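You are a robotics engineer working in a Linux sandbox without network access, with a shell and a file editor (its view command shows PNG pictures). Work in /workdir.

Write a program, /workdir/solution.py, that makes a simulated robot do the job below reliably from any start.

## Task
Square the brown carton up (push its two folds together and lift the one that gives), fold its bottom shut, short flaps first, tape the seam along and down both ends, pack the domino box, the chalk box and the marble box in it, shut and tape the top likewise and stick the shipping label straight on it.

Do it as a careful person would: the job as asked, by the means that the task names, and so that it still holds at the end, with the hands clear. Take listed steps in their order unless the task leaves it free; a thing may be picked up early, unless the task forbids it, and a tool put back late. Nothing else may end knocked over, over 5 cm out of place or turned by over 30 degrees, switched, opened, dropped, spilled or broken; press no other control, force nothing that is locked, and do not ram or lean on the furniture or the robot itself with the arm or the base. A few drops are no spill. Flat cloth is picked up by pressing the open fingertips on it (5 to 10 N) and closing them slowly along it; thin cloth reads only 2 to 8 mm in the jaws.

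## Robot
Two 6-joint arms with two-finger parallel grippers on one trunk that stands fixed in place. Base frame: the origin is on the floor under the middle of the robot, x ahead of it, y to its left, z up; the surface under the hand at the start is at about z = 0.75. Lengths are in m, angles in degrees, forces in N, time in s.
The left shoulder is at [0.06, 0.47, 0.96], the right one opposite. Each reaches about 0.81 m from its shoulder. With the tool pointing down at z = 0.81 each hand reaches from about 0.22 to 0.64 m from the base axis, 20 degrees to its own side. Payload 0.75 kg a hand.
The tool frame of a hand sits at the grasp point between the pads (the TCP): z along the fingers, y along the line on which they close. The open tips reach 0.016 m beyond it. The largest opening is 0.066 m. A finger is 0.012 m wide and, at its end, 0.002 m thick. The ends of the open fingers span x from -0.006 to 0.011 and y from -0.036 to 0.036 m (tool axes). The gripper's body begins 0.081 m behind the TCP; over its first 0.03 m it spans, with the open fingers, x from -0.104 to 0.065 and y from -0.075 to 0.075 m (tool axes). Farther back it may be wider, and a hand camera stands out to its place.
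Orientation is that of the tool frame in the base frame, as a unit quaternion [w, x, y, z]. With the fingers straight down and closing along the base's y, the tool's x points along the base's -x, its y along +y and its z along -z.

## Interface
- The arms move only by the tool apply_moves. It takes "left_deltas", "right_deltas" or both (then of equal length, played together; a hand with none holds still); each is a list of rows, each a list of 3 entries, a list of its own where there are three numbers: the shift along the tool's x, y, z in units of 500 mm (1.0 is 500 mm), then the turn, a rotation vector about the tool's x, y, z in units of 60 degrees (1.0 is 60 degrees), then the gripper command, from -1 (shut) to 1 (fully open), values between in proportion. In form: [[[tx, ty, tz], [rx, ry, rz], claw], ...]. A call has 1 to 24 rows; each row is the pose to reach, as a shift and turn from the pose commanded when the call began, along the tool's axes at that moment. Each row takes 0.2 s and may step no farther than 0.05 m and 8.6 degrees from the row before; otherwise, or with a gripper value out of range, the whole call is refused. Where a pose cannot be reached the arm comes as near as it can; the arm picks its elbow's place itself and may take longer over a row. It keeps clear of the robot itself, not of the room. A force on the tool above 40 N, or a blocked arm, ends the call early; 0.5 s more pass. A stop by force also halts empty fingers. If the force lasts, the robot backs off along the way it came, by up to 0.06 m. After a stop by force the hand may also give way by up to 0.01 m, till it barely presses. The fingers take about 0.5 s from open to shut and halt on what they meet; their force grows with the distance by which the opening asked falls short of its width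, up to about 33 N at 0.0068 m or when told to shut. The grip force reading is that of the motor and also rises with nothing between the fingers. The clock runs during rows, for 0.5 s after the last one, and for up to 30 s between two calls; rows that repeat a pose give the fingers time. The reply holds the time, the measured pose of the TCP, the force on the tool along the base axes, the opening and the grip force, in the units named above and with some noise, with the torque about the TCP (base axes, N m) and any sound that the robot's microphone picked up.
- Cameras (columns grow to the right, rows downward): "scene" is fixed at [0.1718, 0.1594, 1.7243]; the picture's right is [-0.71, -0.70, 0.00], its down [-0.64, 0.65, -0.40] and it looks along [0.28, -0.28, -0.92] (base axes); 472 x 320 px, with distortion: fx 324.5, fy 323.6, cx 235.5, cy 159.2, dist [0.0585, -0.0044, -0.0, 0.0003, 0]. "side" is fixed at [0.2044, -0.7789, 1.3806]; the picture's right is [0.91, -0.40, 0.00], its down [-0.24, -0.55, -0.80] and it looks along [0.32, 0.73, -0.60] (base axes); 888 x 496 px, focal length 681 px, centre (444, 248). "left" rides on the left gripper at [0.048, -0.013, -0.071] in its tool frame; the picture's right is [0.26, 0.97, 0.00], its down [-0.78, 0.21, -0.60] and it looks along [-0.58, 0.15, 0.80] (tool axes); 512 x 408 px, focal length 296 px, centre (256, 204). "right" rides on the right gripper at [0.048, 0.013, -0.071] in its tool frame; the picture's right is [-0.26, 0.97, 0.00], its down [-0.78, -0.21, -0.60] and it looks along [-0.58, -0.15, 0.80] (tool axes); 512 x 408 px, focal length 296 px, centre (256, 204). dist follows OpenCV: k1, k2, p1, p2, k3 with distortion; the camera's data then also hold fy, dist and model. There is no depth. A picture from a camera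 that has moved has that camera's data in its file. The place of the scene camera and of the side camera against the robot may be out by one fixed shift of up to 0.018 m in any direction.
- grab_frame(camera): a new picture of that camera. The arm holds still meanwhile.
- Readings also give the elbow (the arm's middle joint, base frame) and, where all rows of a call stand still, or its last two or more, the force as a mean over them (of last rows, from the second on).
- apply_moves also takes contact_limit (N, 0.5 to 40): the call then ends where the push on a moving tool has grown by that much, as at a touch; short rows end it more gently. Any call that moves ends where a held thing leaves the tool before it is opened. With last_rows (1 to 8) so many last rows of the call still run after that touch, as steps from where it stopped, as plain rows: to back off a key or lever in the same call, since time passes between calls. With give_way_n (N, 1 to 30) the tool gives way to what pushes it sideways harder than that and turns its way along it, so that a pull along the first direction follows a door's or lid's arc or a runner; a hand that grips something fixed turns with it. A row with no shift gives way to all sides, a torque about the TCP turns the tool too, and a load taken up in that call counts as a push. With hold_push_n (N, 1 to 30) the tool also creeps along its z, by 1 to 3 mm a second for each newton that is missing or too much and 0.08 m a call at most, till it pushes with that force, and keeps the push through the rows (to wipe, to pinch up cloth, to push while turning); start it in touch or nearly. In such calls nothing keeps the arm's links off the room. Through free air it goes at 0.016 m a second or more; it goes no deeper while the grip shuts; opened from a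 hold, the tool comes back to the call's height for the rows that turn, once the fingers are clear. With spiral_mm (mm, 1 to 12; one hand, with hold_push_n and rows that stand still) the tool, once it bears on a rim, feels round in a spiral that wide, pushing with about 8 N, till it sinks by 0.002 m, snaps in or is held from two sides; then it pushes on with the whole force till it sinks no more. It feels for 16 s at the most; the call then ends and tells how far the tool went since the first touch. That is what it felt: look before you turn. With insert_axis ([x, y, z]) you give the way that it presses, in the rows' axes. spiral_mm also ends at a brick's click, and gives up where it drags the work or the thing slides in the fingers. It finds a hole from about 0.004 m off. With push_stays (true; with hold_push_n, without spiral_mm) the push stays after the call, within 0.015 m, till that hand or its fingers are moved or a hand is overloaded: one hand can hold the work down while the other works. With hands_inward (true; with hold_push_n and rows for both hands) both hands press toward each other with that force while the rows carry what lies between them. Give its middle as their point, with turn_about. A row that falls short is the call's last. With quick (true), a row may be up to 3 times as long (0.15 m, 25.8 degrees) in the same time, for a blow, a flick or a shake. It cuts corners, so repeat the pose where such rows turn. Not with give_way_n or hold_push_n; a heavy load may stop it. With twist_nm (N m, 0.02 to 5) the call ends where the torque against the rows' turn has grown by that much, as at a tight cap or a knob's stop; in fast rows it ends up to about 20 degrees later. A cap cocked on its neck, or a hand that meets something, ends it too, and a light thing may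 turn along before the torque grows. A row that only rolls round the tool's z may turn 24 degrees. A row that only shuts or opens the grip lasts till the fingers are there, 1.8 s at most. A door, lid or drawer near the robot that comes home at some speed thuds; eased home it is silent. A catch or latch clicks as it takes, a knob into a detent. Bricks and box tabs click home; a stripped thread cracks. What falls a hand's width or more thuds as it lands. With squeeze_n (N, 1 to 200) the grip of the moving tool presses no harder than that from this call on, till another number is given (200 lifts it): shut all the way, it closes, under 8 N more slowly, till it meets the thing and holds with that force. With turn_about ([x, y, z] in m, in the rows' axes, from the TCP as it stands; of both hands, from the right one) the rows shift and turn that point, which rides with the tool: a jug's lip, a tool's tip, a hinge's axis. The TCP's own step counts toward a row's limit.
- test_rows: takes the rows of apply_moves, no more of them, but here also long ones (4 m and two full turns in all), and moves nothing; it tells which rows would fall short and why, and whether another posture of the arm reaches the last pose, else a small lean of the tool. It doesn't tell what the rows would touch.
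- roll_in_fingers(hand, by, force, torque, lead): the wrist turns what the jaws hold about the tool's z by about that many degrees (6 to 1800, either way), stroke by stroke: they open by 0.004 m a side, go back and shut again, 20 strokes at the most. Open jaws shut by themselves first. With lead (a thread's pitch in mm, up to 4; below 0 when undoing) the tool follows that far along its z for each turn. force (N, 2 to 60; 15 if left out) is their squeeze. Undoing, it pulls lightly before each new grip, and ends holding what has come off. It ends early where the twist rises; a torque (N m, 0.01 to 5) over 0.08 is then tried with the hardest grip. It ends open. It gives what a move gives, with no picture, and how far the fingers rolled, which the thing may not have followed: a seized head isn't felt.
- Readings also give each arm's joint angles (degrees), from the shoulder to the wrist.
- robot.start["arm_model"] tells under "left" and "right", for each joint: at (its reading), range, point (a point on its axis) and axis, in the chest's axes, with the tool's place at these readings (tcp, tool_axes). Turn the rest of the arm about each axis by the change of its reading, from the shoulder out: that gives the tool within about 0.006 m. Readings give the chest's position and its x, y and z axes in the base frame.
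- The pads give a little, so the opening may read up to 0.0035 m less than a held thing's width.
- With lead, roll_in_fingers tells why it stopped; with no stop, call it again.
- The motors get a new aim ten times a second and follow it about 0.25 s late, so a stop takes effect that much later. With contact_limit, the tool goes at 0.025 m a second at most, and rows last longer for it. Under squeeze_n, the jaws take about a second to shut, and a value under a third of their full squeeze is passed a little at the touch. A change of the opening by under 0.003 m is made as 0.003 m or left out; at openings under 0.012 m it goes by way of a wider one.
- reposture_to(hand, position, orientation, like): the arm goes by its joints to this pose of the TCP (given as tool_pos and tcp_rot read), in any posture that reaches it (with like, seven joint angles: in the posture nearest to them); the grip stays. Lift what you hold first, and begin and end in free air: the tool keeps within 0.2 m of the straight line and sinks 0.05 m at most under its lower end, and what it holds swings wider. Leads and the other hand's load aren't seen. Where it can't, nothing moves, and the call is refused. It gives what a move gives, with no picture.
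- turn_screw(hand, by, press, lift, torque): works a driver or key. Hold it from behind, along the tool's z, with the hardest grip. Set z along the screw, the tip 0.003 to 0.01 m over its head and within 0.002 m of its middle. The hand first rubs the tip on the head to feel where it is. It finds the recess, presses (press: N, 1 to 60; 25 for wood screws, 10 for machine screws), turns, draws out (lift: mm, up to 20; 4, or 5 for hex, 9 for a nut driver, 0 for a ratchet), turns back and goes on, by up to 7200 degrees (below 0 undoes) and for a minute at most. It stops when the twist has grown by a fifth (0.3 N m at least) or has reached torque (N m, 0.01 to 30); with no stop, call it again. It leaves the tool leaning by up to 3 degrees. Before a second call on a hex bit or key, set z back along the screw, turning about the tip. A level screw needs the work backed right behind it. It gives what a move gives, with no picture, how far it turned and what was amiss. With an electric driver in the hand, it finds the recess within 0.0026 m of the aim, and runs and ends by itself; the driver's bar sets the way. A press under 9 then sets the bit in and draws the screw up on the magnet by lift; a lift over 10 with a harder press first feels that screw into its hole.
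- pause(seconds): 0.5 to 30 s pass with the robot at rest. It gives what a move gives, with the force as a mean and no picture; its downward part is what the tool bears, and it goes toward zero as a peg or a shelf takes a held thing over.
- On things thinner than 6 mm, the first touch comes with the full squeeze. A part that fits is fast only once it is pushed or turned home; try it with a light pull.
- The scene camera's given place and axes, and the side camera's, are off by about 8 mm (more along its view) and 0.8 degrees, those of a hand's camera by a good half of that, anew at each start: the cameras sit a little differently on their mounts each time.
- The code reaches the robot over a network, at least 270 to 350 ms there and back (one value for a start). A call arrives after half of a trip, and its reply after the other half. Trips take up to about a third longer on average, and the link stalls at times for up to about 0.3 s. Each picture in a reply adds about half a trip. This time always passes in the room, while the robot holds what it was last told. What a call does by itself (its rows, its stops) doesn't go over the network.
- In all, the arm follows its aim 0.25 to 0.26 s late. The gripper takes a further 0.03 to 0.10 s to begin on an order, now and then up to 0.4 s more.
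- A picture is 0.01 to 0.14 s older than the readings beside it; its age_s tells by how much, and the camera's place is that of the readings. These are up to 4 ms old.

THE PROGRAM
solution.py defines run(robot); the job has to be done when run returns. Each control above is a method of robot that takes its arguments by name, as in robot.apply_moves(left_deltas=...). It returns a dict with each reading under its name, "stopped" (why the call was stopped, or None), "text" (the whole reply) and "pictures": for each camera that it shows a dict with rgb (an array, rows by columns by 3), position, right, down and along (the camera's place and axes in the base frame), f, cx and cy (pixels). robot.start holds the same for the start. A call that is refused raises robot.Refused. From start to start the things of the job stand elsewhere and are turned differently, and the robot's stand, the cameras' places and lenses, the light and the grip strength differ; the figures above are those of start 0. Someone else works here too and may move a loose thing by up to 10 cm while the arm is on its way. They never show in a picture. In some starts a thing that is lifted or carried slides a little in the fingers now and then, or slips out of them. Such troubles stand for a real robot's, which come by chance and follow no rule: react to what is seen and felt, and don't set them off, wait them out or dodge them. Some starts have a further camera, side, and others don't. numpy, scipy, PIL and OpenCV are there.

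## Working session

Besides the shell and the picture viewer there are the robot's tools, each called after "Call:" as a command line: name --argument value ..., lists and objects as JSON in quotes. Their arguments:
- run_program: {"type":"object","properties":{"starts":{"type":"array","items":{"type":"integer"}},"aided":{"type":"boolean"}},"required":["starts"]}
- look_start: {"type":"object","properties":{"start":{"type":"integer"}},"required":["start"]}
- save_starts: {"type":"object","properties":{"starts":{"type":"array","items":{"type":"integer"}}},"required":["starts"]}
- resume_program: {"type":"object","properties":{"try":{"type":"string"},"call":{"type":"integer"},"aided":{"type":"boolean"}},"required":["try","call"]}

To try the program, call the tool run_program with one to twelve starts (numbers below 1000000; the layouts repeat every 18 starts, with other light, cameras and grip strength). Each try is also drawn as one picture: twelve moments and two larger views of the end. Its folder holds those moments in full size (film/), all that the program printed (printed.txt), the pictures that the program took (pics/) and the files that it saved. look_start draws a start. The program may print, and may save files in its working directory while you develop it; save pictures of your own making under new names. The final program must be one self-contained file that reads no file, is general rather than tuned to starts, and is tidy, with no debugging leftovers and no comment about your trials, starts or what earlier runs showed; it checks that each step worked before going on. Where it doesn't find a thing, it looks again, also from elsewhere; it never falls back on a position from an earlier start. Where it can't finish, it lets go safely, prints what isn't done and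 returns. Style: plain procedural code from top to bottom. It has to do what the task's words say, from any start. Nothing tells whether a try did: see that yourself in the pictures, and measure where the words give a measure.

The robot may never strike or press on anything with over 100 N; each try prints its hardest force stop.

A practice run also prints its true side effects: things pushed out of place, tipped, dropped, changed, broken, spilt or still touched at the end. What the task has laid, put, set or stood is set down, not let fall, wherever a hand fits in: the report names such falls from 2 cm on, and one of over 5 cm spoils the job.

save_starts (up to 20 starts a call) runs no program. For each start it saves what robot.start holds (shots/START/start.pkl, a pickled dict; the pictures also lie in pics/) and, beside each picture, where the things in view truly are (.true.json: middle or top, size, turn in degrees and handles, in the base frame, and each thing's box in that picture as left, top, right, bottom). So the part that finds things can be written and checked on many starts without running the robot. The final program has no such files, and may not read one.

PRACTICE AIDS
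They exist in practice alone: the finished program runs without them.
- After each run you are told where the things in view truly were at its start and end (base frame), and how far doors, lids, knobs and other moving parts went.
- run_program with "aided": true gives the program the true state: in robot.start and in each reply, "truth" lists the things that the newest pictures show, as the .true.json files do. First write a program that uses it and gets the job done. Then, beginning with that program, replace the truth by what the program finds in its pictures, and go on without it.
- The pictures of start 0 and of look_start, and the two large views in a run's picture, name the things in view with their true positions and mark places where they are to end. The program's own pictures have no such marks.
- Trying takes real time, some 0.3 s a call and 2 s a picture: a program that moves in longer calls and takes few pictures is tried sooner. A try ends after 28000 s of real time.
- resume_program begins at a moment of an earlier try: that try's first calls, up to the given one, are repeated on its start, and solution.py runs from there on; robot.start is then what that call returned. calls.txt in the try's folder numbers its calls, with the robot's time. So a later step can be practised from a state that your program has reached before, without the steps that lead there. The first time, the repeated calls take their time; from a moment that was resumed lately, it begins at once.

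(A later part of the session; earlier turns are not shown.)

Call:
run_program --starts '[1]' --aided true

```text
start 1: the program ran to its end; ended at 22 s after 17 calls; force stops 0; side effects: none; picture: runs/002_start1/film.png
truly, at the start (base frame, m): domino box middle [0.273, 0.247, 0.773], turned -98.0 degrees; brown carton inside top [0.317, -0.008, 0.828], turned -90.0 degrees; chalk box middle [0.361, 0.214, 0.77], turned -91.0 degrees; marble box middle [0.375, 0.323, 0.778], turned -87.0 degrees; shipping label middle [0.487, 0.228, 0.831], turned -95.0 degrees; brown carton left wall middle [0.362, 0.027, 0.758], turned to 2.0 degrees (shut 90.0, open 0.0); brown carton front bottom flap middle [0.273, -0.009, 0.752], turned to 0.0 degrees (shut 90.0, open 0.0); brown carton left bottom flap middle [0.277, 0.027, 0.758], turned to 0.0 degrees (shut 90.0, open 0.0); brown carton back wall middle [0.363, -0.158, 0.761], turned to 178.0 degrees (shut 90.0, open 0.0); brown carton front top flap middle [0.451, -0.008, 0.752], turned to 0.0 degrees (shut 90.0, open 0.0); brown carton left top flap middle [0.447, 0.028, 0.758], turned to 0.0 degrees (shut 90.0, open 0.0); brown carton back bottom flap middle [0.274, -0.158, 0.761], turned to 0.0 degrees (shut 90.0, open 0.0); brown carton back top flap middle [0.452, -0.157, 0.761], turned to 0.0 degrees (shut 90.0, open 0.0); black packing board middle [0.391, 0.272, 0.753], turned -95.0 degrees; brown carton right wall middle [0.363, -0.193, 0.754], turned to 2.0 degrees (shut 90.0, open 0.0); brown carton right bottom flap middle [0.278, -0.194, 0.754], turned to -0.0 degrees (shut 90.0, open 0.0)
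truly, at the end (base frame, m): brown carton middle [0.362, -0.008, 0.752], turned -90.0 degrees; domino box middle [0.273, 0.247, 0.773], turned -98.0 degrees; brown carton inside top [0.317, -0.008, 0.828], turned -90.0 degrees; chalk box middle [0.361, 0.214, 0.77], turned -91.0 degrees; marble box middle [0.375, 0.323, 0.778], turned -87.0 degrees; shipping label middle [0.487, 0.228, 0.831], turned -95.0 degrees; red tape gun middle [0.358, -0.389, 0.785], turned 10.0 degrees; label feeder middle [0.513, 0.226, 0.793], turned -95.0 degrees; black packing board middle [0.391, 0.272, 0.753], turned -95.0 degrees; green side board middle [0.359, -0.403, 0.753], turned -90.0 degrees; brown carton right top flap middle [0.448, -0.193, 0.754], turned to -0.0 degrees (shut 90.0, open 0.0); brown carton left top flap middle [0.447, 0.028, 0.758], turned to 0.0 degrees (shut 90.0, open 0.0); brown carton left wall middle [0.362, 0.027, 0.758], turned to 2.0 degrees (shut 90.0, open 0.0); brown carton back top flap middle [0.452, -0.157, 0.761], turned to 0.0 degrees (shut 90.0, open 0.0); brown carton right wall middle [0.363, -0.193, 0.754], turned to 2.0 degrees (shut 90.0, open 0.0); brown carton front top flap middle [0.451, -0.008, 0.752], turned to 0.0 degrees (shut 90.0, open 0.0)
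truly, parts that move: brown carton left wall turns from 90 (shut) to 0 (open) degrees: 2 at the start, 2 to 2 on the way, 2 at the end; brown carton front bottom flap turns from 90 (shut) to 0 (open) degrees: 0 at the start, 0 to 0 on the way, 0 at the end; brown carton left bottom flap turns from 90 (shut) to 0 (open) degrees: 0 at the start, 0 to 0 on the way, 0 at the end; brown carton back wall turns from 90 (shut) to 0 (open) degrees: 178 at the start, 178 to 178 on the way, 178 at the end; brown carton front top flap turns from 90 (shut) to 0 (open) degrees: 0 at the start, 0 to 0 on the way, 0 at the end; brown carton left top flap turns from 90 (shut) to 0 (open) degrees: 0 at the start, 0 to 0 on the way, 0 at the end; brown carton back bottom flap turns from 90 (shut) to 0 (open) degrees: 0 at the start, 0 to 0 on the way, 0 at the end; brown carton back top flap turns from 90 (shut) to 0 (open) degrees: 0 at the start, 0 to 0 on the way, 0 at the end
: -98.0, 'tilt': 0, 'foot_top_z': [0.756, 0.79]}, {'name': 'brown carton inside', 'top': [0.317, -0.008, 0.828], 'size': [0.208, 0.138], 'yaw': -90.0}, {'name': 'chalk box', 'centre': [0.361, 0.214, 0.77], 'size': [0.09, 0.054, 0.028], 'yaw': -91.0, 'tilt': 0, 'foot_top_z': [0.756, 0.784]}, {'name': 'marble box', 'centre': [0.375, 0.323, 0.778], 'size': [0.055, 0.055, 0.045], 'yaw': -87.0, 'tilt': 0, 'foot_top_z': [0.756, 0.801]}, {'name': 'shipping label', 'centre': [0.487, 0.228, 0.831], 'size': [0.076, 0.114, 0.0], 'yaw': -95.0, 'tilt': 0, 'foot_top_z': [0.83, 0.832]}, {'name': 'red tape gun', 'centre': [0.358, -0.389, 0.785], 'size': [0.307, 0.125, 0.058], 'yaw': 10.0, 'tilt': 0, 'foot_top_z': [0.756, 0.814], 'handles': [[0.269, -0.422, 0.785]]}, {'name': 'label feeder', 'centre': [0.513, 0.226, 0.793], 'size':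 [0.12, 0.118, 0.075], 'yaw': -95.0, 'tilt': 0, 'foot_top_z': [0.756, 0.831]}, {'name': 'black packing board', 'centre': [0.391, 0.272, 0.753], 'size': [0.24, 0.4, 0.006], 'yaw': -95.0, 'tilt': 0, 'foot_top_z': [0.75, 0.756]}, {'name': 'green side board', 'centre': [0.359, -0.403, 0.753], 'size': [0.24, 0.4, 0.006], 'yaw': -90.0, 'tilt': 0, 'foot_top_z': [0.75, 0.756]}, {'name': 'brown carton right top flap', 'centre': [0.448, -0.193, 0.754], 'handles': [[0.478, -0.192, 0.754]], 'moves': 'turns', 'axis': [0.01, -1.0, 0.03], 'pivot': [0.41, -0.193, 0.754], 'now': -0.0, 'shut_open': [90.0, 0.0]}, {'name': 'brown carton left top flap', 'centre': [0.447, 0.028, 0.758], 'handles': [[0.477, 0.028, 0.758]], 'moves': 'turns', 'axis': [-0.01, 1.0, -0.03], 'pivot': [0.409, 0.027, 0.758], 'now': 0.0, 'shut_open': [90.0, 0.0]}, {'name': 'brown carton left wall', 'centre': [0.362, 0.027, 0.758], 'moves': 'turns', 'axis': [-1.0, -0.01, 0.0], 'pivot': [0.362, -0.048, 0.759], 'now': 2.0, 'shut_open': [90.0, 0.0]}, {'name': 'brown carton back top flap', 'centre': [0.452, -0.157, 0.761], 'handles': [[0.481, -0.157, 0.761]], 'moves': 'turns', 'axis': [-0.01, 1.0, 0.0], 'pivot': [0.413, -0.158, 0.761], 'now': 0.0, 'shut_open': [90.0, 0.0]}, {'name': 'brown carton right wall', 'centre': [0.363, -0.193, 0.754], 'moves': 'turns', 'axis': [-1.0, -0.01, 0.0], 'pivot': [0.363, -0.118, 0.753], 'now': 2.0, 'shut_open': [90.0, 0.0]}, {'name': 'brown carton front top flap', 'centre': [0.451, -0.008, 0.752], 'handles': [[0.481, -0.007, 0.752]], 'moves': 'turns', 'axis': [0.01, -1.0, 0.0], 'pivot': [0.413, -0.008, 0.752], 'now': 0.0, 'shut_open': [90.0, 0.0]}], 'pictures': {}}
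```

```bash
cd /workdir; ls -R runs/002_start1 | head -80; cut -c1-900 runs/002_start1/printed.txt | head -120; cut -c1-300 runs/002_start1/calls.txt
```

```text
runs/002_start1:
calls.txt
film
film.png
pics
printed.txt
solution.py

runs/002_start1/film:
00_0s.png
01_0s.png
02_6s.png
03_6s.png
04_14s.png
05_14s.png
06_20s.png
07_20s.png
08_21s.png
09_21s.png
10_22s.png
11_22s.png

runs/002_start1/pics:
000_left.json
000_left.png
000_right.json
000_right.png
000_scene.json
000_scene.png
000_side.json
000_side.png
003_right.json
003_right.png
006_right.json
006_right.png
008_right.json
008_right.png
010_right.json
010_right.png
013_right.json
013_right.png
015_right.json
015_right.png
018_left.json
018_left.png
019_scene.json
019_scene.png
['Refused', 'start']
dict_keys(['stopped', 'text', 'time', 'left_tool_pos', 'left_tcp_rot', 'left_wrist_force', 'left_torque', 'left_finger_gap', 'left_grasp_force', 'left_joint angles', 'left_elbow', 'right_tool_pos', 'right_tcp_rot', 'right_wrist_force', 'right_torque', 'right_finger_gap', 'right_grasp_force', 'right_joint angles', 'right_elbow', 'chest position', 'chest axes', 'truth', 'pictures', 'arm_model'])
/workdir/runs/002_start1
 l t0.0 [0.3886 0.3582 0.9913] err [0. 0. 0.] [0. 0. 0.] F [-0.2, 0.1, 0.3] gap 0.0659 None
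 r t0.0 [ 0.3506 -0.0446  0.966 ] err [0. 0. 0.] [0. 0. 0.] F [0.6, -0.4, 0.5] gap 0.0659 None
time: 0.9
left_tool_pos: [0.3886, 0.3582, 0.9913]
left_tcp_rot: [-0.003, 0.001, 1.0, 0.001]
left_wrist_force: [0.5, -0.2, 0.6]
left_mean force: [0.05, -0.43, 0.07]
left_torque: [0.06, 0.04, 0.01]
left_finger_gap: 0.0659
left_grasp_force: 0.1
left_joint angles: [18.8, -0.6, 0.0, 104.0, 0.0, 77.0, 18.6]
left_elbow: [0.114, 0.4519, 1.261]
right_tool_pos: [0.3506, -0.0445, 0.9658]
right_tcp_rot: [-0.005, -0.001, 1.0, -0.005]
right_wrist_force: [3.7, 4.5, 2.0]
right_mean force: [2.94, 5.13, 2.19]
right_torque: [-0.13, 0.08, -0.01]
right_finger_gap: 0.0659
right_grasp_force: 0.0
right_joint angles: [55.6, 34.3, 0.0, 57.4, 0.2, 89.2, 55.5]
right_elbow: [0.183, -0.2901, 1.174]
right joints allow a turn about the tool's z of: [120.0, -230.0]
chest position: [-0.0001, -0.0001, 0.96]
chest axes: [[1.0, 0.0, 0.0], [0.0, 1.0, 0.0], [0.0, 0.0, 1.0]]
dict_keys(['stopped', 'text', 'time', 'left_tool_pos', 'left_tcp_rot', 'left_wrist_force', 'left_mean force', 'left_torque', 'left_finger_gap', 'left_grasp_force', 'left_joint angles', 'left_elbow', 'right_tool_pos', 'right_tcp_rot', 'right_wrist_force', 'right_mean force', 'right_torque', 'right_finger_gap', 'right_grasp_force', 'right_joint angles', 'right_elbow', "right joints allow a turn about the tool's z of", 'chest position', 'chest axes', 'truth', 'pictures']) dict_keys([])
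 l t0.9 [0.3886 0.3582 0.9913] err [0. 0. 0.] [0. 0. 0.] F [0.5, -0.2, 0.6] gap 0.0659 None
 r t0.9 [ 0.3506 -0.0445  0.9658] err [ 0.   0.1 -0.2] [0. 0. 0.] F [3.7, 4.5, 2.0] gap 0.0659 None
a l t3.3 [0.3887 0.3582 0.9913] err [0.1 0.  0. ] [0. 0. 0.] F [0.3, -0.1, 0.1] gap 0.0659 None
a r t3.3 [ 0.3608 -0.1494  0.9936] err [ 0.8  0.6 -6.4] [-0.6  0.8 -0.6] F [3.6, 6.1, -2.0] gap 0.0659 None
b l t6.3 [0.3887 0.3583 0.9913] err [0.1 0.1 0. ] [0. 0. 0.] F [0.3, -0.8, 0.2] gap 0.0659 None
b r t6.3 [ 0.4152 -0.3778  0.9329] err [-4.8  2.2  2.9] [ 0.9 -0.8 -0. ] F [-6.1, -2.7, -1.1] gap 0.0659 None
b l t8.3 [0.3887 0.3584 0.9913] err [0.1 0.2 0. ] [0. 0. 0.] F [-0.8, -0.6, 0.9] gap 0.0659 None
b r t8.3 [ 0.4939 -0.3781  0.8839] err [-6.1  1.9  3.9] [ 0.9 -0.1  0. ] F [-6.2, -1.0, -1.1] gap 0.0659 None
b l t10.2 [0.3888 0.3584 0.9913] err [0.2 0.2 0. ] [0. 0. 0.] F [0.3, 0.5, 0.1] gap 0.0659 None
b r t10.2 [ 0.498  -0.378   0.8825] err [-2.   2.   2.5] [ 0.8 -0.5 -0.2] F [-9.2, -1.6, 0.4] gap 0.0659 None
b l t14.1 [0.3888 0.3584 0.9913] err [0.2 0.2 0. ] [0. 0. 0.] F [0.2, -1.2, 0.2] gap 0.0659 None
b r t14.1 [ 0.5165 -0.3304  0.8464] err [ -3.5  -0.4 -13.6] [ 0.1  1.7 -0.7] F [9.1, 4.1, -2.9] gap 0.0659 None
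b l t18.1 [0.3889 0.3585 0.9914] err [0.3 0.3 0.1] [0. 0. 0.] F [-0.2, -1.0, -0.2] gap 0.0659 None
b r t18.1 [ 0.5167 -0.3907  0.8489] err [ -3.3  59.3 -11.1] [ -0.9   1.4 -84. ] F [7.8, 2.5, -2.7] gap 0.0659 None
 l t20.4 [0.418  0.203  0.9218] err [-2.   3.   1.8] [ 0.3  0.3 -0.2] F [-5.7, 3.3, 0.0] gap 0.0659 None
 r t20.4 [ 0.5165 -0.3908  0.8491] err [ -3.5  59.2 -10.9] [ -0.9   1.4 -84.2] F [7.2, 1.2, -1.9] gap 0.0659 None
taken dict_keys(['stopped', 'text', 'taken', 'truth', 'pictures'])
[{'name': 'brown carton', 'centre': [0.362, -0.008, 0.752], 'size': [0.22, 0.101, 0.004], 'yaw': -90.0, 'tilt': 0, 'foot_top_z': [0.75, 0.753]}, {'name': 'domino box', 'centre': [0.273, 0.247, 0.773], 'size': [0.14, 0.05, 0.034], 'yaw': -98.0, 'tilt': 0, 'foot_top_z': [0.756, 0.79]}, {'name': 'brown carton inside', 'top': [0.317, -0.008, 0.828], 'size': [0.208, 0.138], 'yaw': -90.0}, {'name': 'chalk box', 'centre': [0.361, 0.214, 0.77], 'size': [0.09, 0.054, 0.028], 'yaw': -91.0, 'tilt': 0, 'foot_top_z': [0.756, 0.784]}, {'name': 'marble box', 'centre': [0.375, 0.323, 0.778], 'size': [0.055, 0.055, 0.045], 'yaw': -87.0, 'tilt': 0, 'foot_top_z': [0.756, 0.801]}, {'name': 'shipping label', 'centre': [0.487, 0.228, 0.831], 'size': [0.076, 0.114, 0.0], 'yaw': -95.0, 'tilt': 0, 'foot_top_z': [0.83, 0.832]}, {'name': 'red tape gun', 'centre': [0.358, -0.389, 0.785], 'size': [0.307, 0.125, 0.05
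{'stopped': None, 'text': 'right hand would fall short: row 2 (row 2: joint 5, 6 at its end (1 is at the shoulder); short by 0.791 m and 0.0 degrees; no clear posture reaches the last pose from here)', 'right hand would fall short': 'row 2 (row 2: joint 5, 6 at its end (1 is at the shoulder); short by 0.791 m and 0.0 degrees; no clear posture reaches the last pose from here)', 'truth': [{'name': 'brown carton', 'centre': [0.362, -0.008, 0.752], 'size': [0.22, 0.101, 0.004], 'yaw': -90.0, 'tilt': 0, 'foot_top_z': [0.75, 0.753]}, {'name': 'domino box', 'centre': [0.273, 0.247, 0.773], 'size': [0.14, 0.05, 0.034], 'yaw': -98.0, 'tilt': 0, 'foot_top_z': [0.756, 0.79]}, {'name': 'brown carton inside', 'top': [0.317, -0.008, 0.828], 'size': [0.208, 0.138], 'yaw': -90.0}, {'name': 'chalk box', 'centre': [0.361, 0.214, 0.77], 'size': [0.09, 0.054, 0.028], 'yaw': -91.0, 'tilt': 0, 'foot_top_z': [
1 0.9 s apply_moves
2 3.3 s apply_moves
3 3.7 s grab_frame
4 6.3 s apply_moves
5 6.6 s grab_frame
6 8.3 s apply_moves
7 8.6 s grab_frame
8 10.2 s apply_moves
9 10.5 s grab_frame
10 14.1 s apply_moves
11 14.4 s grab_frame
12 18.1 s apply_moves
13 18.5 s grab_frame
14 20.4 s apply_moves
15 20.9 s grab_frame
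16 21.3 s grab_frame
17 21.8 s test_rows
```

```bash
cd /workdir; cat > dev/mont.py <<'E'
import sys,cv2,numpy as np,glob,os
# usage: mont.py out cols scale files...
out,cols,sc=sys.argv[1],int(sys.argv[2]),float(sys.argv[3])
ims=[]
for f in sys.argv[4:]:
    im=cv2.imread(f); im=cv2.resize(im,None,fx=sc,fy=sc,interpolation=cv2.INTER_CUBIC if sc>1 else cv2.INTER_AREA)
    cv2.putText(im,os.path.basename(f)[:-4],(3,14),0,0.5,(0,255,255),1); ims.append(im)
H=max(i.shape[0] for i in ims); W=max(i.shape[1] for i in ims)
rows=(len(ims)+cols-1)//cols
M=np.zeros((rows*H,cols*W,3),np.uint8)
for k,i in enumerate(ims): M[k//cols*H:k//cols*H+i.shape[0],k%cols*W:k%cols*W+i.shape[1]]=i
cv2.imwrite(out,M); print(M.shape)
E
cd runs/002_start1/pics; python3 ../../../dev/mont.py ../../../v/m.png 3 1.25 003_right.png 006_right.png 008_right.png 010_right.png 013_right.png 015_right.png 018_left.png 019_scene.png
```

```text
(1530, 1920, 3)
```

View /workdir/v/m.png

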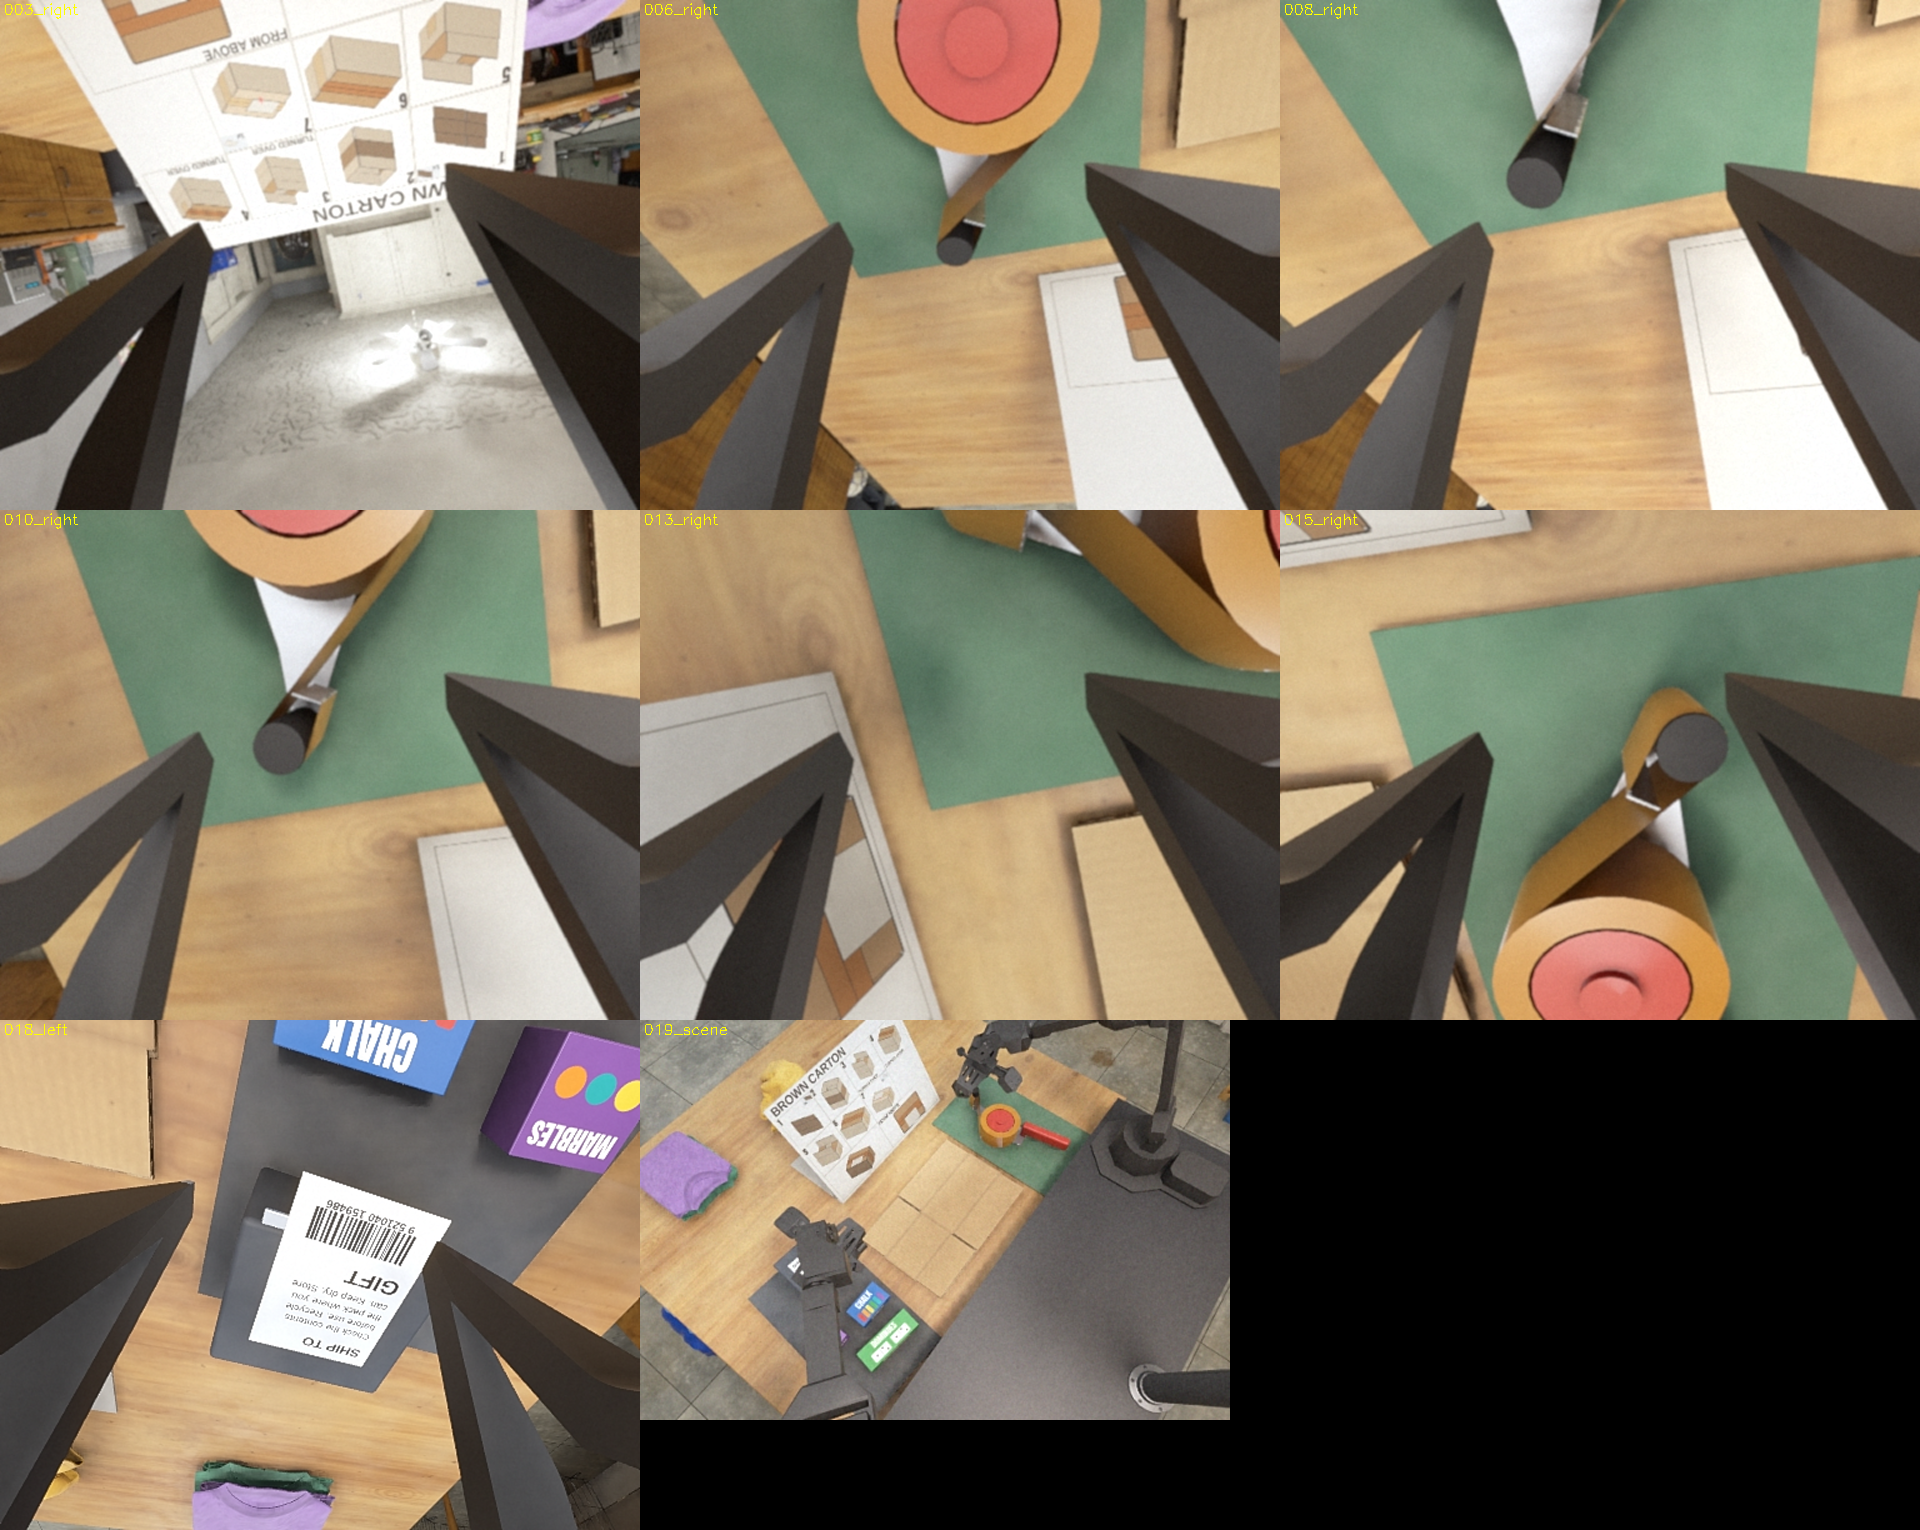

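View /workdir/runs/002_start1/film.png

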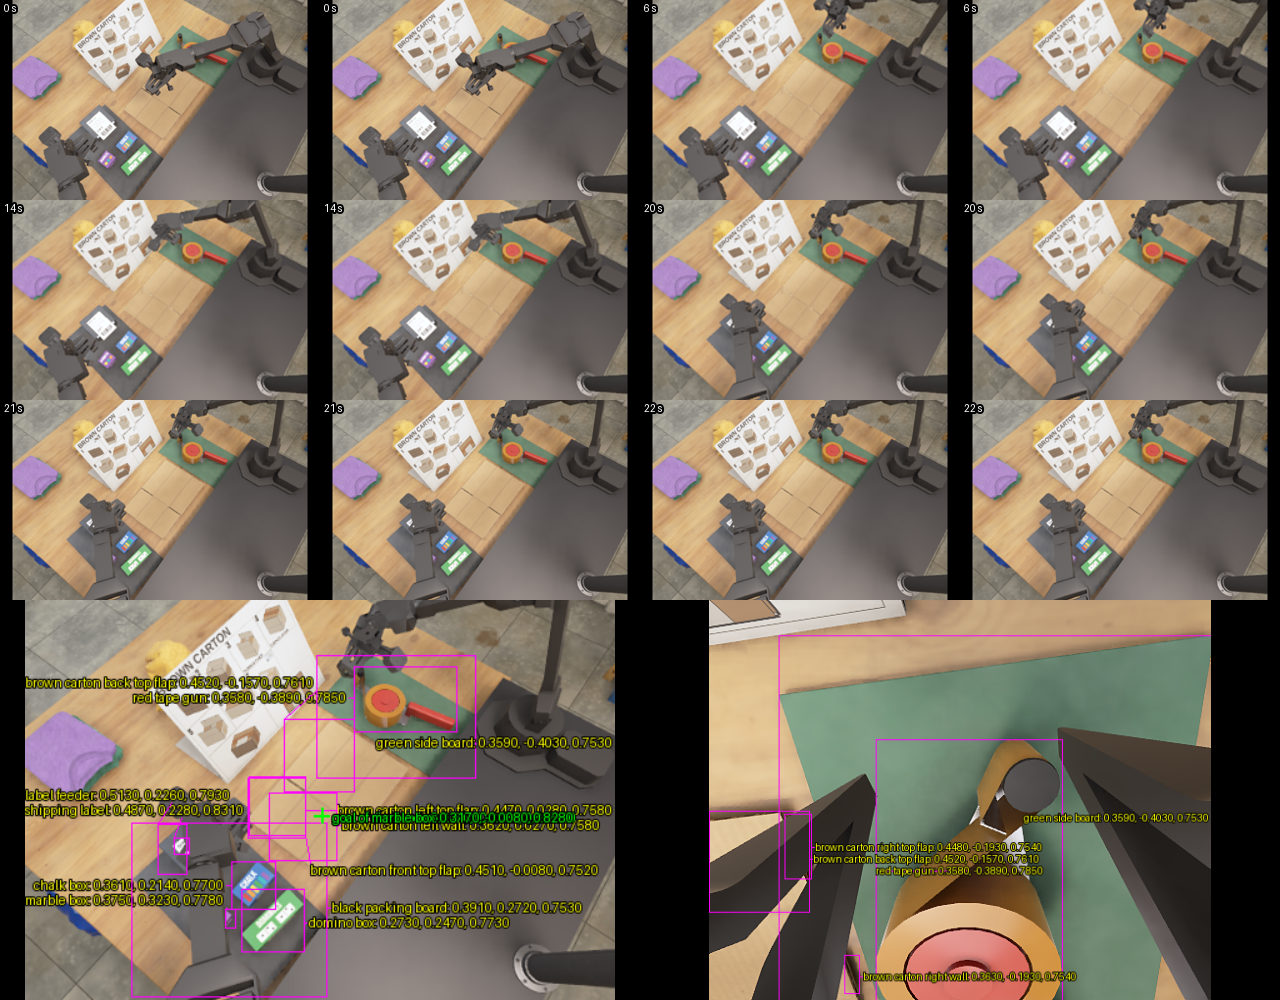

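```bash
cd /workdir; python3 - <<'E'
import pickle,numpy as np,cv2
d=pickle.load(open('shots/0/start.pkl','rb'))
im=d['pictures']['side']['rgb'][:,:,::-1].copy()
src=np.float32([[1254,113],[1830,430],[1425,874],[1042,468]])/2
H=cv2.getPerspectiveTransform(src,np.float32([[0,0],[1260,0],[1260,890],[0,890]]))
ref=cv2.warpPerspective(im,H,(1260,890),flags=cv2.INTER_CUBIC)
sift=cv2.SIFT_create(); k0,d0=sift.detectAndCompute(ref,None)
acc=ref.astype(float); w=np.ones(ref.shape[:2])
import glob
for f in glob.glob('shots/*/pics/000_side.png')+glob.glob('shots/*/pics/000_right.png')+['runs/002_start1/pics/003_right.png']:
    i=cv2.imread(f); i=cv2.resize(i,None,fx=2,fy=2,interpolation=cv2.INTER_CUBIC)
    k,dd=sift.detectAndCompute(i,None)
    m=[a for a,b in cv2.BFMatcher().knnMatch(dd,d0,k=2) if a.distance<0.75*b.distance]
    if len(m)<25: continue
    Hh,inl=cv2.findHomography(np.float32([k[a.queryIdx].pt for a in m]),np.float32([k0[a.trainIdx].pt for a in m]),cv2.RANSAC,4)
    if inl.sum()<40 or 'right.png' in f: continue
    wi=cv2.warpPerspective(i,Hh,(1260,890),flags=cv2.INTER_CUBIC); mk=cv2.warpPerspective(np.ones(i.shape[:2],np.float32),Hh,(1260,890))
    mk*= (cv2.absdiff(cv2.GaussianBlur(wi,(0,0),6),cv2.GaussianBlur(ref,(0,0),6)).max(2)<70)
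    acc+=wi*mk[...,None]; w+=mk
o=(acc/w[...,None]).astype(np.float32); o=o+1.2*(o-cv2.GaussianBlur(o,(0,0),3))
cv2.imwrite('v/sheet.png',np.clip(o,0,255).astype(np.uint8)); print(w.max())
E
```

```text
15.0
```

View /workdir/v/sheet.png

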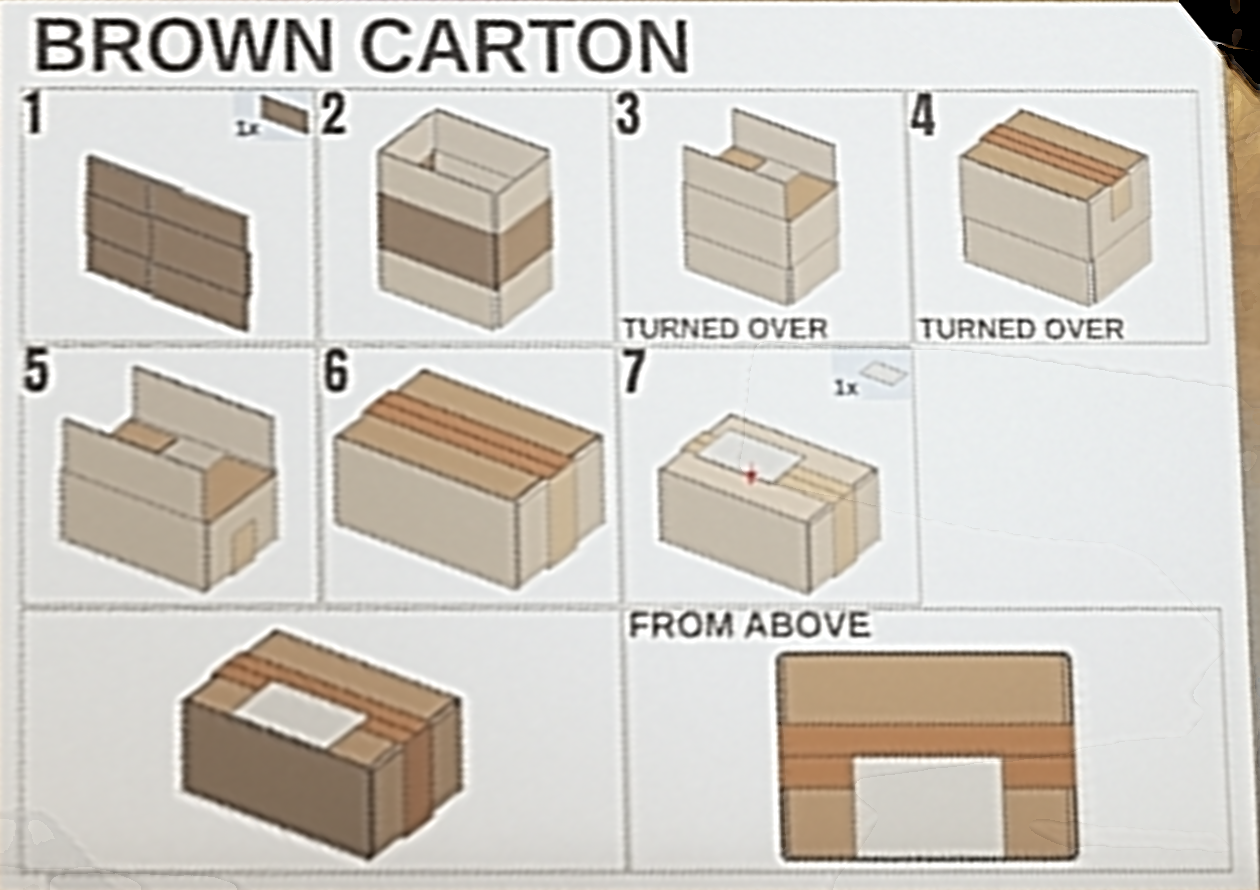

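```bash
cd /workdir
cat > dev/lib0.py <<'E'
import numpy as np, cv2, pickle, os
from scipy.spatial.transform import Rotation as Rot, Slerp
np.set_printoptions(precision=4, suppress=True, linewidth=160)
S={'n':0,'T':{}}
LOG=[]
def quat2R(q): return Rot.from_quat([q[1],q[2],q[3],q[0]]).as_matrix()
def R2quat(R):
    q=Rot.from_matrix(R).as_quat(); return [float(q[3]),float(q[0]),float(q[1]),float(q[2])]
def unit(v): v=np.asarray(v,float); return v/np.linalg.norm(v)
def rot(axis,deg): return Rot.from_rotvec(unit(axis)*np.radians(deg)).as_matrix()
def frame(z,y):
    z=unit(z); y=unit(np.asarray(y,float)-z*np.dot(y,z)); return np.column_stack([np.cross(y,z),y,z])
def framex(z,x):
    z=unit(z); x=unit(np.asarray(x,float)-z*np.dot(x,z)); return np.column_stack([x,np.cross(z,x),z])
DOWN=frame([0,0,-1],[0,1,0]); X,Y,Z=np.eye(3)
def sind(a): return np.sin(np.radians(a))
def cosd(a): return np.cos(np.radians(a))
ROB=[None]
def init(robot,resume=None):
    ROB[0]=robot
    if resume:
        S.update(pickle.load(open(f'/workdir/runs/{resume[0]}/state_{resume[1]}.pkl','rb'))); return
    S['r']=robot.start; S['model']=robot.start['arm_model']
    for t in robot.start.get('truth') or []: S['T'][t['name']]=t
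    for h in('left','right'):
        S[h]=[np.array(robot.start[h+'_tool_pos']),quat2R(robot.start[h+'_tcp_rot']),1.0]
def mark(name):
    print('MARK',name,'call',S['n']); pickle.dump(S,open(f'state_{name}.pkl','wb'))
def call(name,**kw):
    r=getattr(ROB[0],name)(**kw); S['n']+=1
    for t in r.get('truth') or []: S['T'][t['name']]=t
    if 'time' in r: S['r']=r
    return r
def log(r,name):
    LOG.append(dict(n=S['n'],name=name,cmd={h:list(S[h]) for h in('left','right')},read={k:v for k,v in S['r'].items() if k not in('pictures','truth')},truth=r.get('truth'),pictures=r.get('pictures') if name=='grab' else None))
    pickle.dump(LOG[-1],open('log.pkl','ab'))
def meas(h): r=S['r']; return np.array(r[h+'_tool_pos']),quat2R(r[h+'_tcp_rot'])
def show(tag='',hands='lr'):
    r=S['r']
    for h in('left','right'):
        if h[0] not in hands: continue
        p,R=meas(h)
        print(S['n'],tag,h[0],p,'err',np.round((p-S[h][0])*1000,1),np.round(np.degrees(Rot.from_matrix(R@S[h][1].T).as_rotvec()),1),'F',r[h+'_wrist_force'],'gap',r[h+'_finger_gap'],r['stopped'] or '')
def carton():
    T={t['name']:t for t in S['r'].get('truth') or []}
    s=' '.join(''.join(w[:2] for w in n.split()[2:])+'=%.0f'%t['now'] for n,t in sorted(T.items()) if 'now' in t)
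    c=T.get('brown carton'); print('    carton',(c['centre'],c['yaw'],c['tilt']) if c else None,s)
def move(left=None,right=None,step=0.04,astep=8,hold=0,**kw):
    T={h:t for h,t in(('left',left),('right',right)) if t is not None}
    n=1
    for h,t in T.items():
        n=max(n,int(np.ceil(np.linalg.norm(np.array(t[0])-S[h][0])/step)),int(np.ceil(np.degrees(Rot.from_matrix(S[h][1].T@t[1]).magnitude())/astep)))
    path={}
    for h,t in T.items():
        p0,R0,g0=S[h]; rv=Rot.from_matrix(R0.T@t[1]).as_rotvec(); g=t[2] if len(t)>2 else g0
        path[h]=[(p0+(np.array(t[0])-p0)*min(1,i/n),R0@Rot.from_rotvec(rv*min(1,i/n)).as_matrix(),g) for i in range(1,n+1+hold)]
    return play(path,**kw)
def play(path,**kw):
    n=len(next(iter(path.values())))
    for k in range(0,n,24):
        a={}
        for h,P in path.items():
            p0,R0,_=S[h]
            a[h+'_deltas']=[[list(map(float,R0.T@(p-p0)/0.5)),list(map(float,np.degrees(Rot.from_matrix(R0.T@R).as_rotvec())/60)),float(g)] for p,R,g in P[k:k+24]]
        r=call('apply_moves',**a,**kw)
        for h,P in path.items(): S[h]=list(P[k:k+24][-1])
        log(r,'move')
        extra=[l for l in r['text'].split('\n') if not l.startswith(('time','left_','right_','chest','left joints','right joints'))]
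        if extra: print('   >>',extra)
        if r['stopped']:
            for h in path: S[h][:2]=meas(h)
            break
    return S['r']
def grab(c):
    r=call('grab_frame',camera=c); log(r,'grab'); return r['pictures'][c]
def shift(h,d,**kw): return move(**{h:(S[h][0]+np.array(d,float),S[h][1])},**kw)
def grip(h,g,hold=3,**kw): return move(**{h:(S[h][0],S[h][1],g)},hold=hold,**kw)
E
cat > dev/e2.py <<'E'
def run(robot):
    init(robot)
    grab('scene')
    c=S['T']['brown carton']; C=np.array(c['centre']); C[2]=0.75
    u=-np.array([cosd(c['yaw']),sind(c['yaw']),0]); v=np.cross(u,Z)
    print(C,u,v)
    RL=framex(-Z*cosd(20)-u*sind(20),u); RR=framex(-Z*cosd(20)+u*sind(20),-u)
    def tcp(tip,R): return tip-R[:,2]*0.016
    pl=C+u*0.135; pr=C-u*0.285
    move(left=(tcp(pl+Z*0.12,RL),RL),right=(tcp(pr+Z*0.12,RR),RR)); show()
    move(left=(tcp(pl+Z*0.03,RL),RL),right=(tcp(pr+Z*0.03,RR),RR)); show()
    grab('left'); grab('right'); grab('side')
    for h in('left','right'):
        for k in range(8):
            shift(h,-Z*0.006); show('down',h[0])
            if S['r'][h+'_wrist_force'][2]>5: break
    mark('down')
    grab('left'); grab('right')
    for k in range(6):
        move(left=(S['left'][0]-u*0.005,RL),right=(S['right'][0]+u*0.005,RR)); show('in'); carton()
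    grab('left'); grab('right'); grab('side')
    mark('in')
    p0=S['right'][0].copy(); l0=S['left'][0].copy()
    for a in (5,10,15,20,30,40,50,60):
        move(right=(p0+u*0.15*(1-cosd(a))+Z*0.15*sind(a),RR),step=0.01); show(a); carton()
    grab('side'); grab('left'); grab('right')
    mark('a60')
E
cat dev/lib0.py dev/e2.py > solution.py
```

```text
(no output)
```

Call:
run_program --starts '[1]' --aided true

```text
start 1: the program crashed; ended at 0 s after 1 calls; force stops 0; side effects: none; picture: runs/003_start1/film.png
truly, at the start (base frame, m): domino box middle [0.273, 0.247, 0.773], turned -98.0 degrees; brown carton inside top [0.317, -0.008, 0.828], turned -90.0 degrees; chalk box middle [0.361, 0.214, 0.77], turned -91.0 degrees; marble box middle [0.375, 0.323, 0.778], turned -87.0 degrees; shipping label middle [0.487, 0.228, 0.831], turned -95.0 degrees; brown carton left wall middle [0.362, 0.027, 0.758], turned to 2.0 degrees (shut 90.0, open 0.0); brown carton front bottom flap middle [0.273, -0.009, 0.752], turned to 0.0 degrees (shut 90.0, open 0.0); brown carton left bottom flap middle [0.277, 0.027, 0.758], turned to 0.0 degrees (shut 90.0, open 0.0); brown carton back wall middle [0.363, -0.158, 0.761], turned to 178.0 degrees (shut 90.0, open 0.0); brown carton front top flap middle [0.451, -0.008, 0.752], turned to 0.0 degrees (shut 90.0, open 0.0); brown carton left top flap middle [0.447, 0.028, 0.758], turned to 0.0 degrees (shut 90.0, open 0.0); brown carton back bottom flap middle [0.274, -0.158, 0.761], turned to 0.0 degrees (shut 90.0, open 0.0); brown carton back top flap middle [0.452, -0.157, 0.761], turned to 0.0 degrees (shut 90.0, open 0.0); black packing board middle [0.391, 0.272, 0.753], turned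 -95.0 degrees; brown carton right wall middle [0.363, -0.193, 0.754], turned to 2.0 degrees (shut 90.0, open 0.0); brown carton right bottom flap middle [0.278, -0.194, 0.754], turned to -0.0 degrees (shut 90.0, open 0.0)
truly, at the end (base frame, m): domino box middle [0.273, 0.247, 0.773], turned -98.0 degrees; brown carton inside top [0.317, -0.008, 0.828], turned -90.0 degrees; chalk box middle [0.361, 0.214, 0.77], turned -91.0 degrees; marble box middle [0.375, 0.323, 0.778], turned -87.0 degrees; shipping label middle [0.487, 0.228, 0.831], turned -95.0 degrees; brown carton left wall middle [0.362, 0.027, 0.758], turned to 2.0 degrees (shut 90.0, open 0.0); brown carton front bottom flap middle [0.273, -0.009, 0.752], turned to 0.0 degrees (shut 90.0, open 0.0); brown carton left bottom flap middle [0.277, 0.027, 0.758], turned to 0.0 degrees (shut 90.0, open 0.0); brown carton back wall middle [0.363, -0.158, 0.761], turned to 178.0 degrees (shut 90.0, open 0.0); brown carton front top flap middle [0.451, -0.008, 0.752], turned to 0.0 degrees (shut 90.0, open 0.0); brown carton left top flap middle [0.447, 0.028, 0.758], turned to 0.0 degrees (shut 90.0, open 0.0); brown carton back bottom flap middle [0.274, -0.158, 0.761], turned to 0.0 degrees (shut 90.0, open 0.0); brown carton back top flap middle [0.452, -0.157, 0.761], turned to 0.0 degrees (shut 90.0, open 0.0); black packing board middle [0.391, 0.272, 0.753], turned -95.0 degrees; brown carton right wall middle [0.363, -0.193, 0.754], turned to 2.0 degrees (shut 90.0, open 0.0); brown carton right bottom flap middle [0.278, -0.194, 0.754], turned to -0.0 degrees (shut 90.0, open 0.0)
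truly, parts that move: brown carton left wall turns from 90 (shut) to 0 (open) degrees: 2 at the start, 2 to 2 on the way, 2 at the end; brown carton front bottom flap turns from 90 (shut) to 0 (open) degrees: 0 at the start, 0 to 0 on the way, 0 at the end; brown carton left bottom flap turns from 90 (shut) to 0 (open) degrees: 0 at the start, 0 to 0 on the way, 0 at the end; brown carton back wall turns from 90 (shut) to 0 (open) degrees: 178 at the start, 178 to 178 on the way, 178 at the end; brown carton front top flap turns from 90 (shut) to 0 (open) degrees: 0 at the start, 0 to 0 on the way, 0 at the end; brown carton left top flap turns from 90 (shut) to 0 (open) degrees: 0 at the start, 0 to 0 on the way, 0 at the end; brown carton back bottom flap turns from 90 (shut) to 0 (open) degrees: 0 at the start, 0 to 0 on the way, 0 at the end; brown carton back top flap turns from 90 (shut) to 0 (open) degrees: 0 at the start, 0 to 0 on the way, 0 at the end
Traceback (most recent call last):
  File "solution.py", line 81, in run
    c=S['T']['brown carton']; C=np.array(c['centre']); C[2]=0.75
      ~~~~~~^^^^^^^^^^^^^^^^
KeyError: 'brown carton'
```

```bash
cd /workdir; python3 - <<'E'
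s=open('dev/e2.py').read()
s=s.replace("""    grab('scene')
    c=S['T']['brown carton']; C=np.array(c['centre']); C[2]=0.75
    u=-np.array([cosd(c['yaw']),sind(c['yaw']),0]); v=np.cross(u,Z)
""","""    c=S['T']['brown carton inside']; C=np.array(c['top']); C[2]=0.75
    u=-np.array([cosd(c['yaw']),sind(c['yaw']),0]); v=np.cross(u,Z); C=C+v*0.0445
""")
open('dev/e2.py','w').write(s)
E
cat dev/lib0.py dev/e2.py > solution.py
```

```text
(no output)
```

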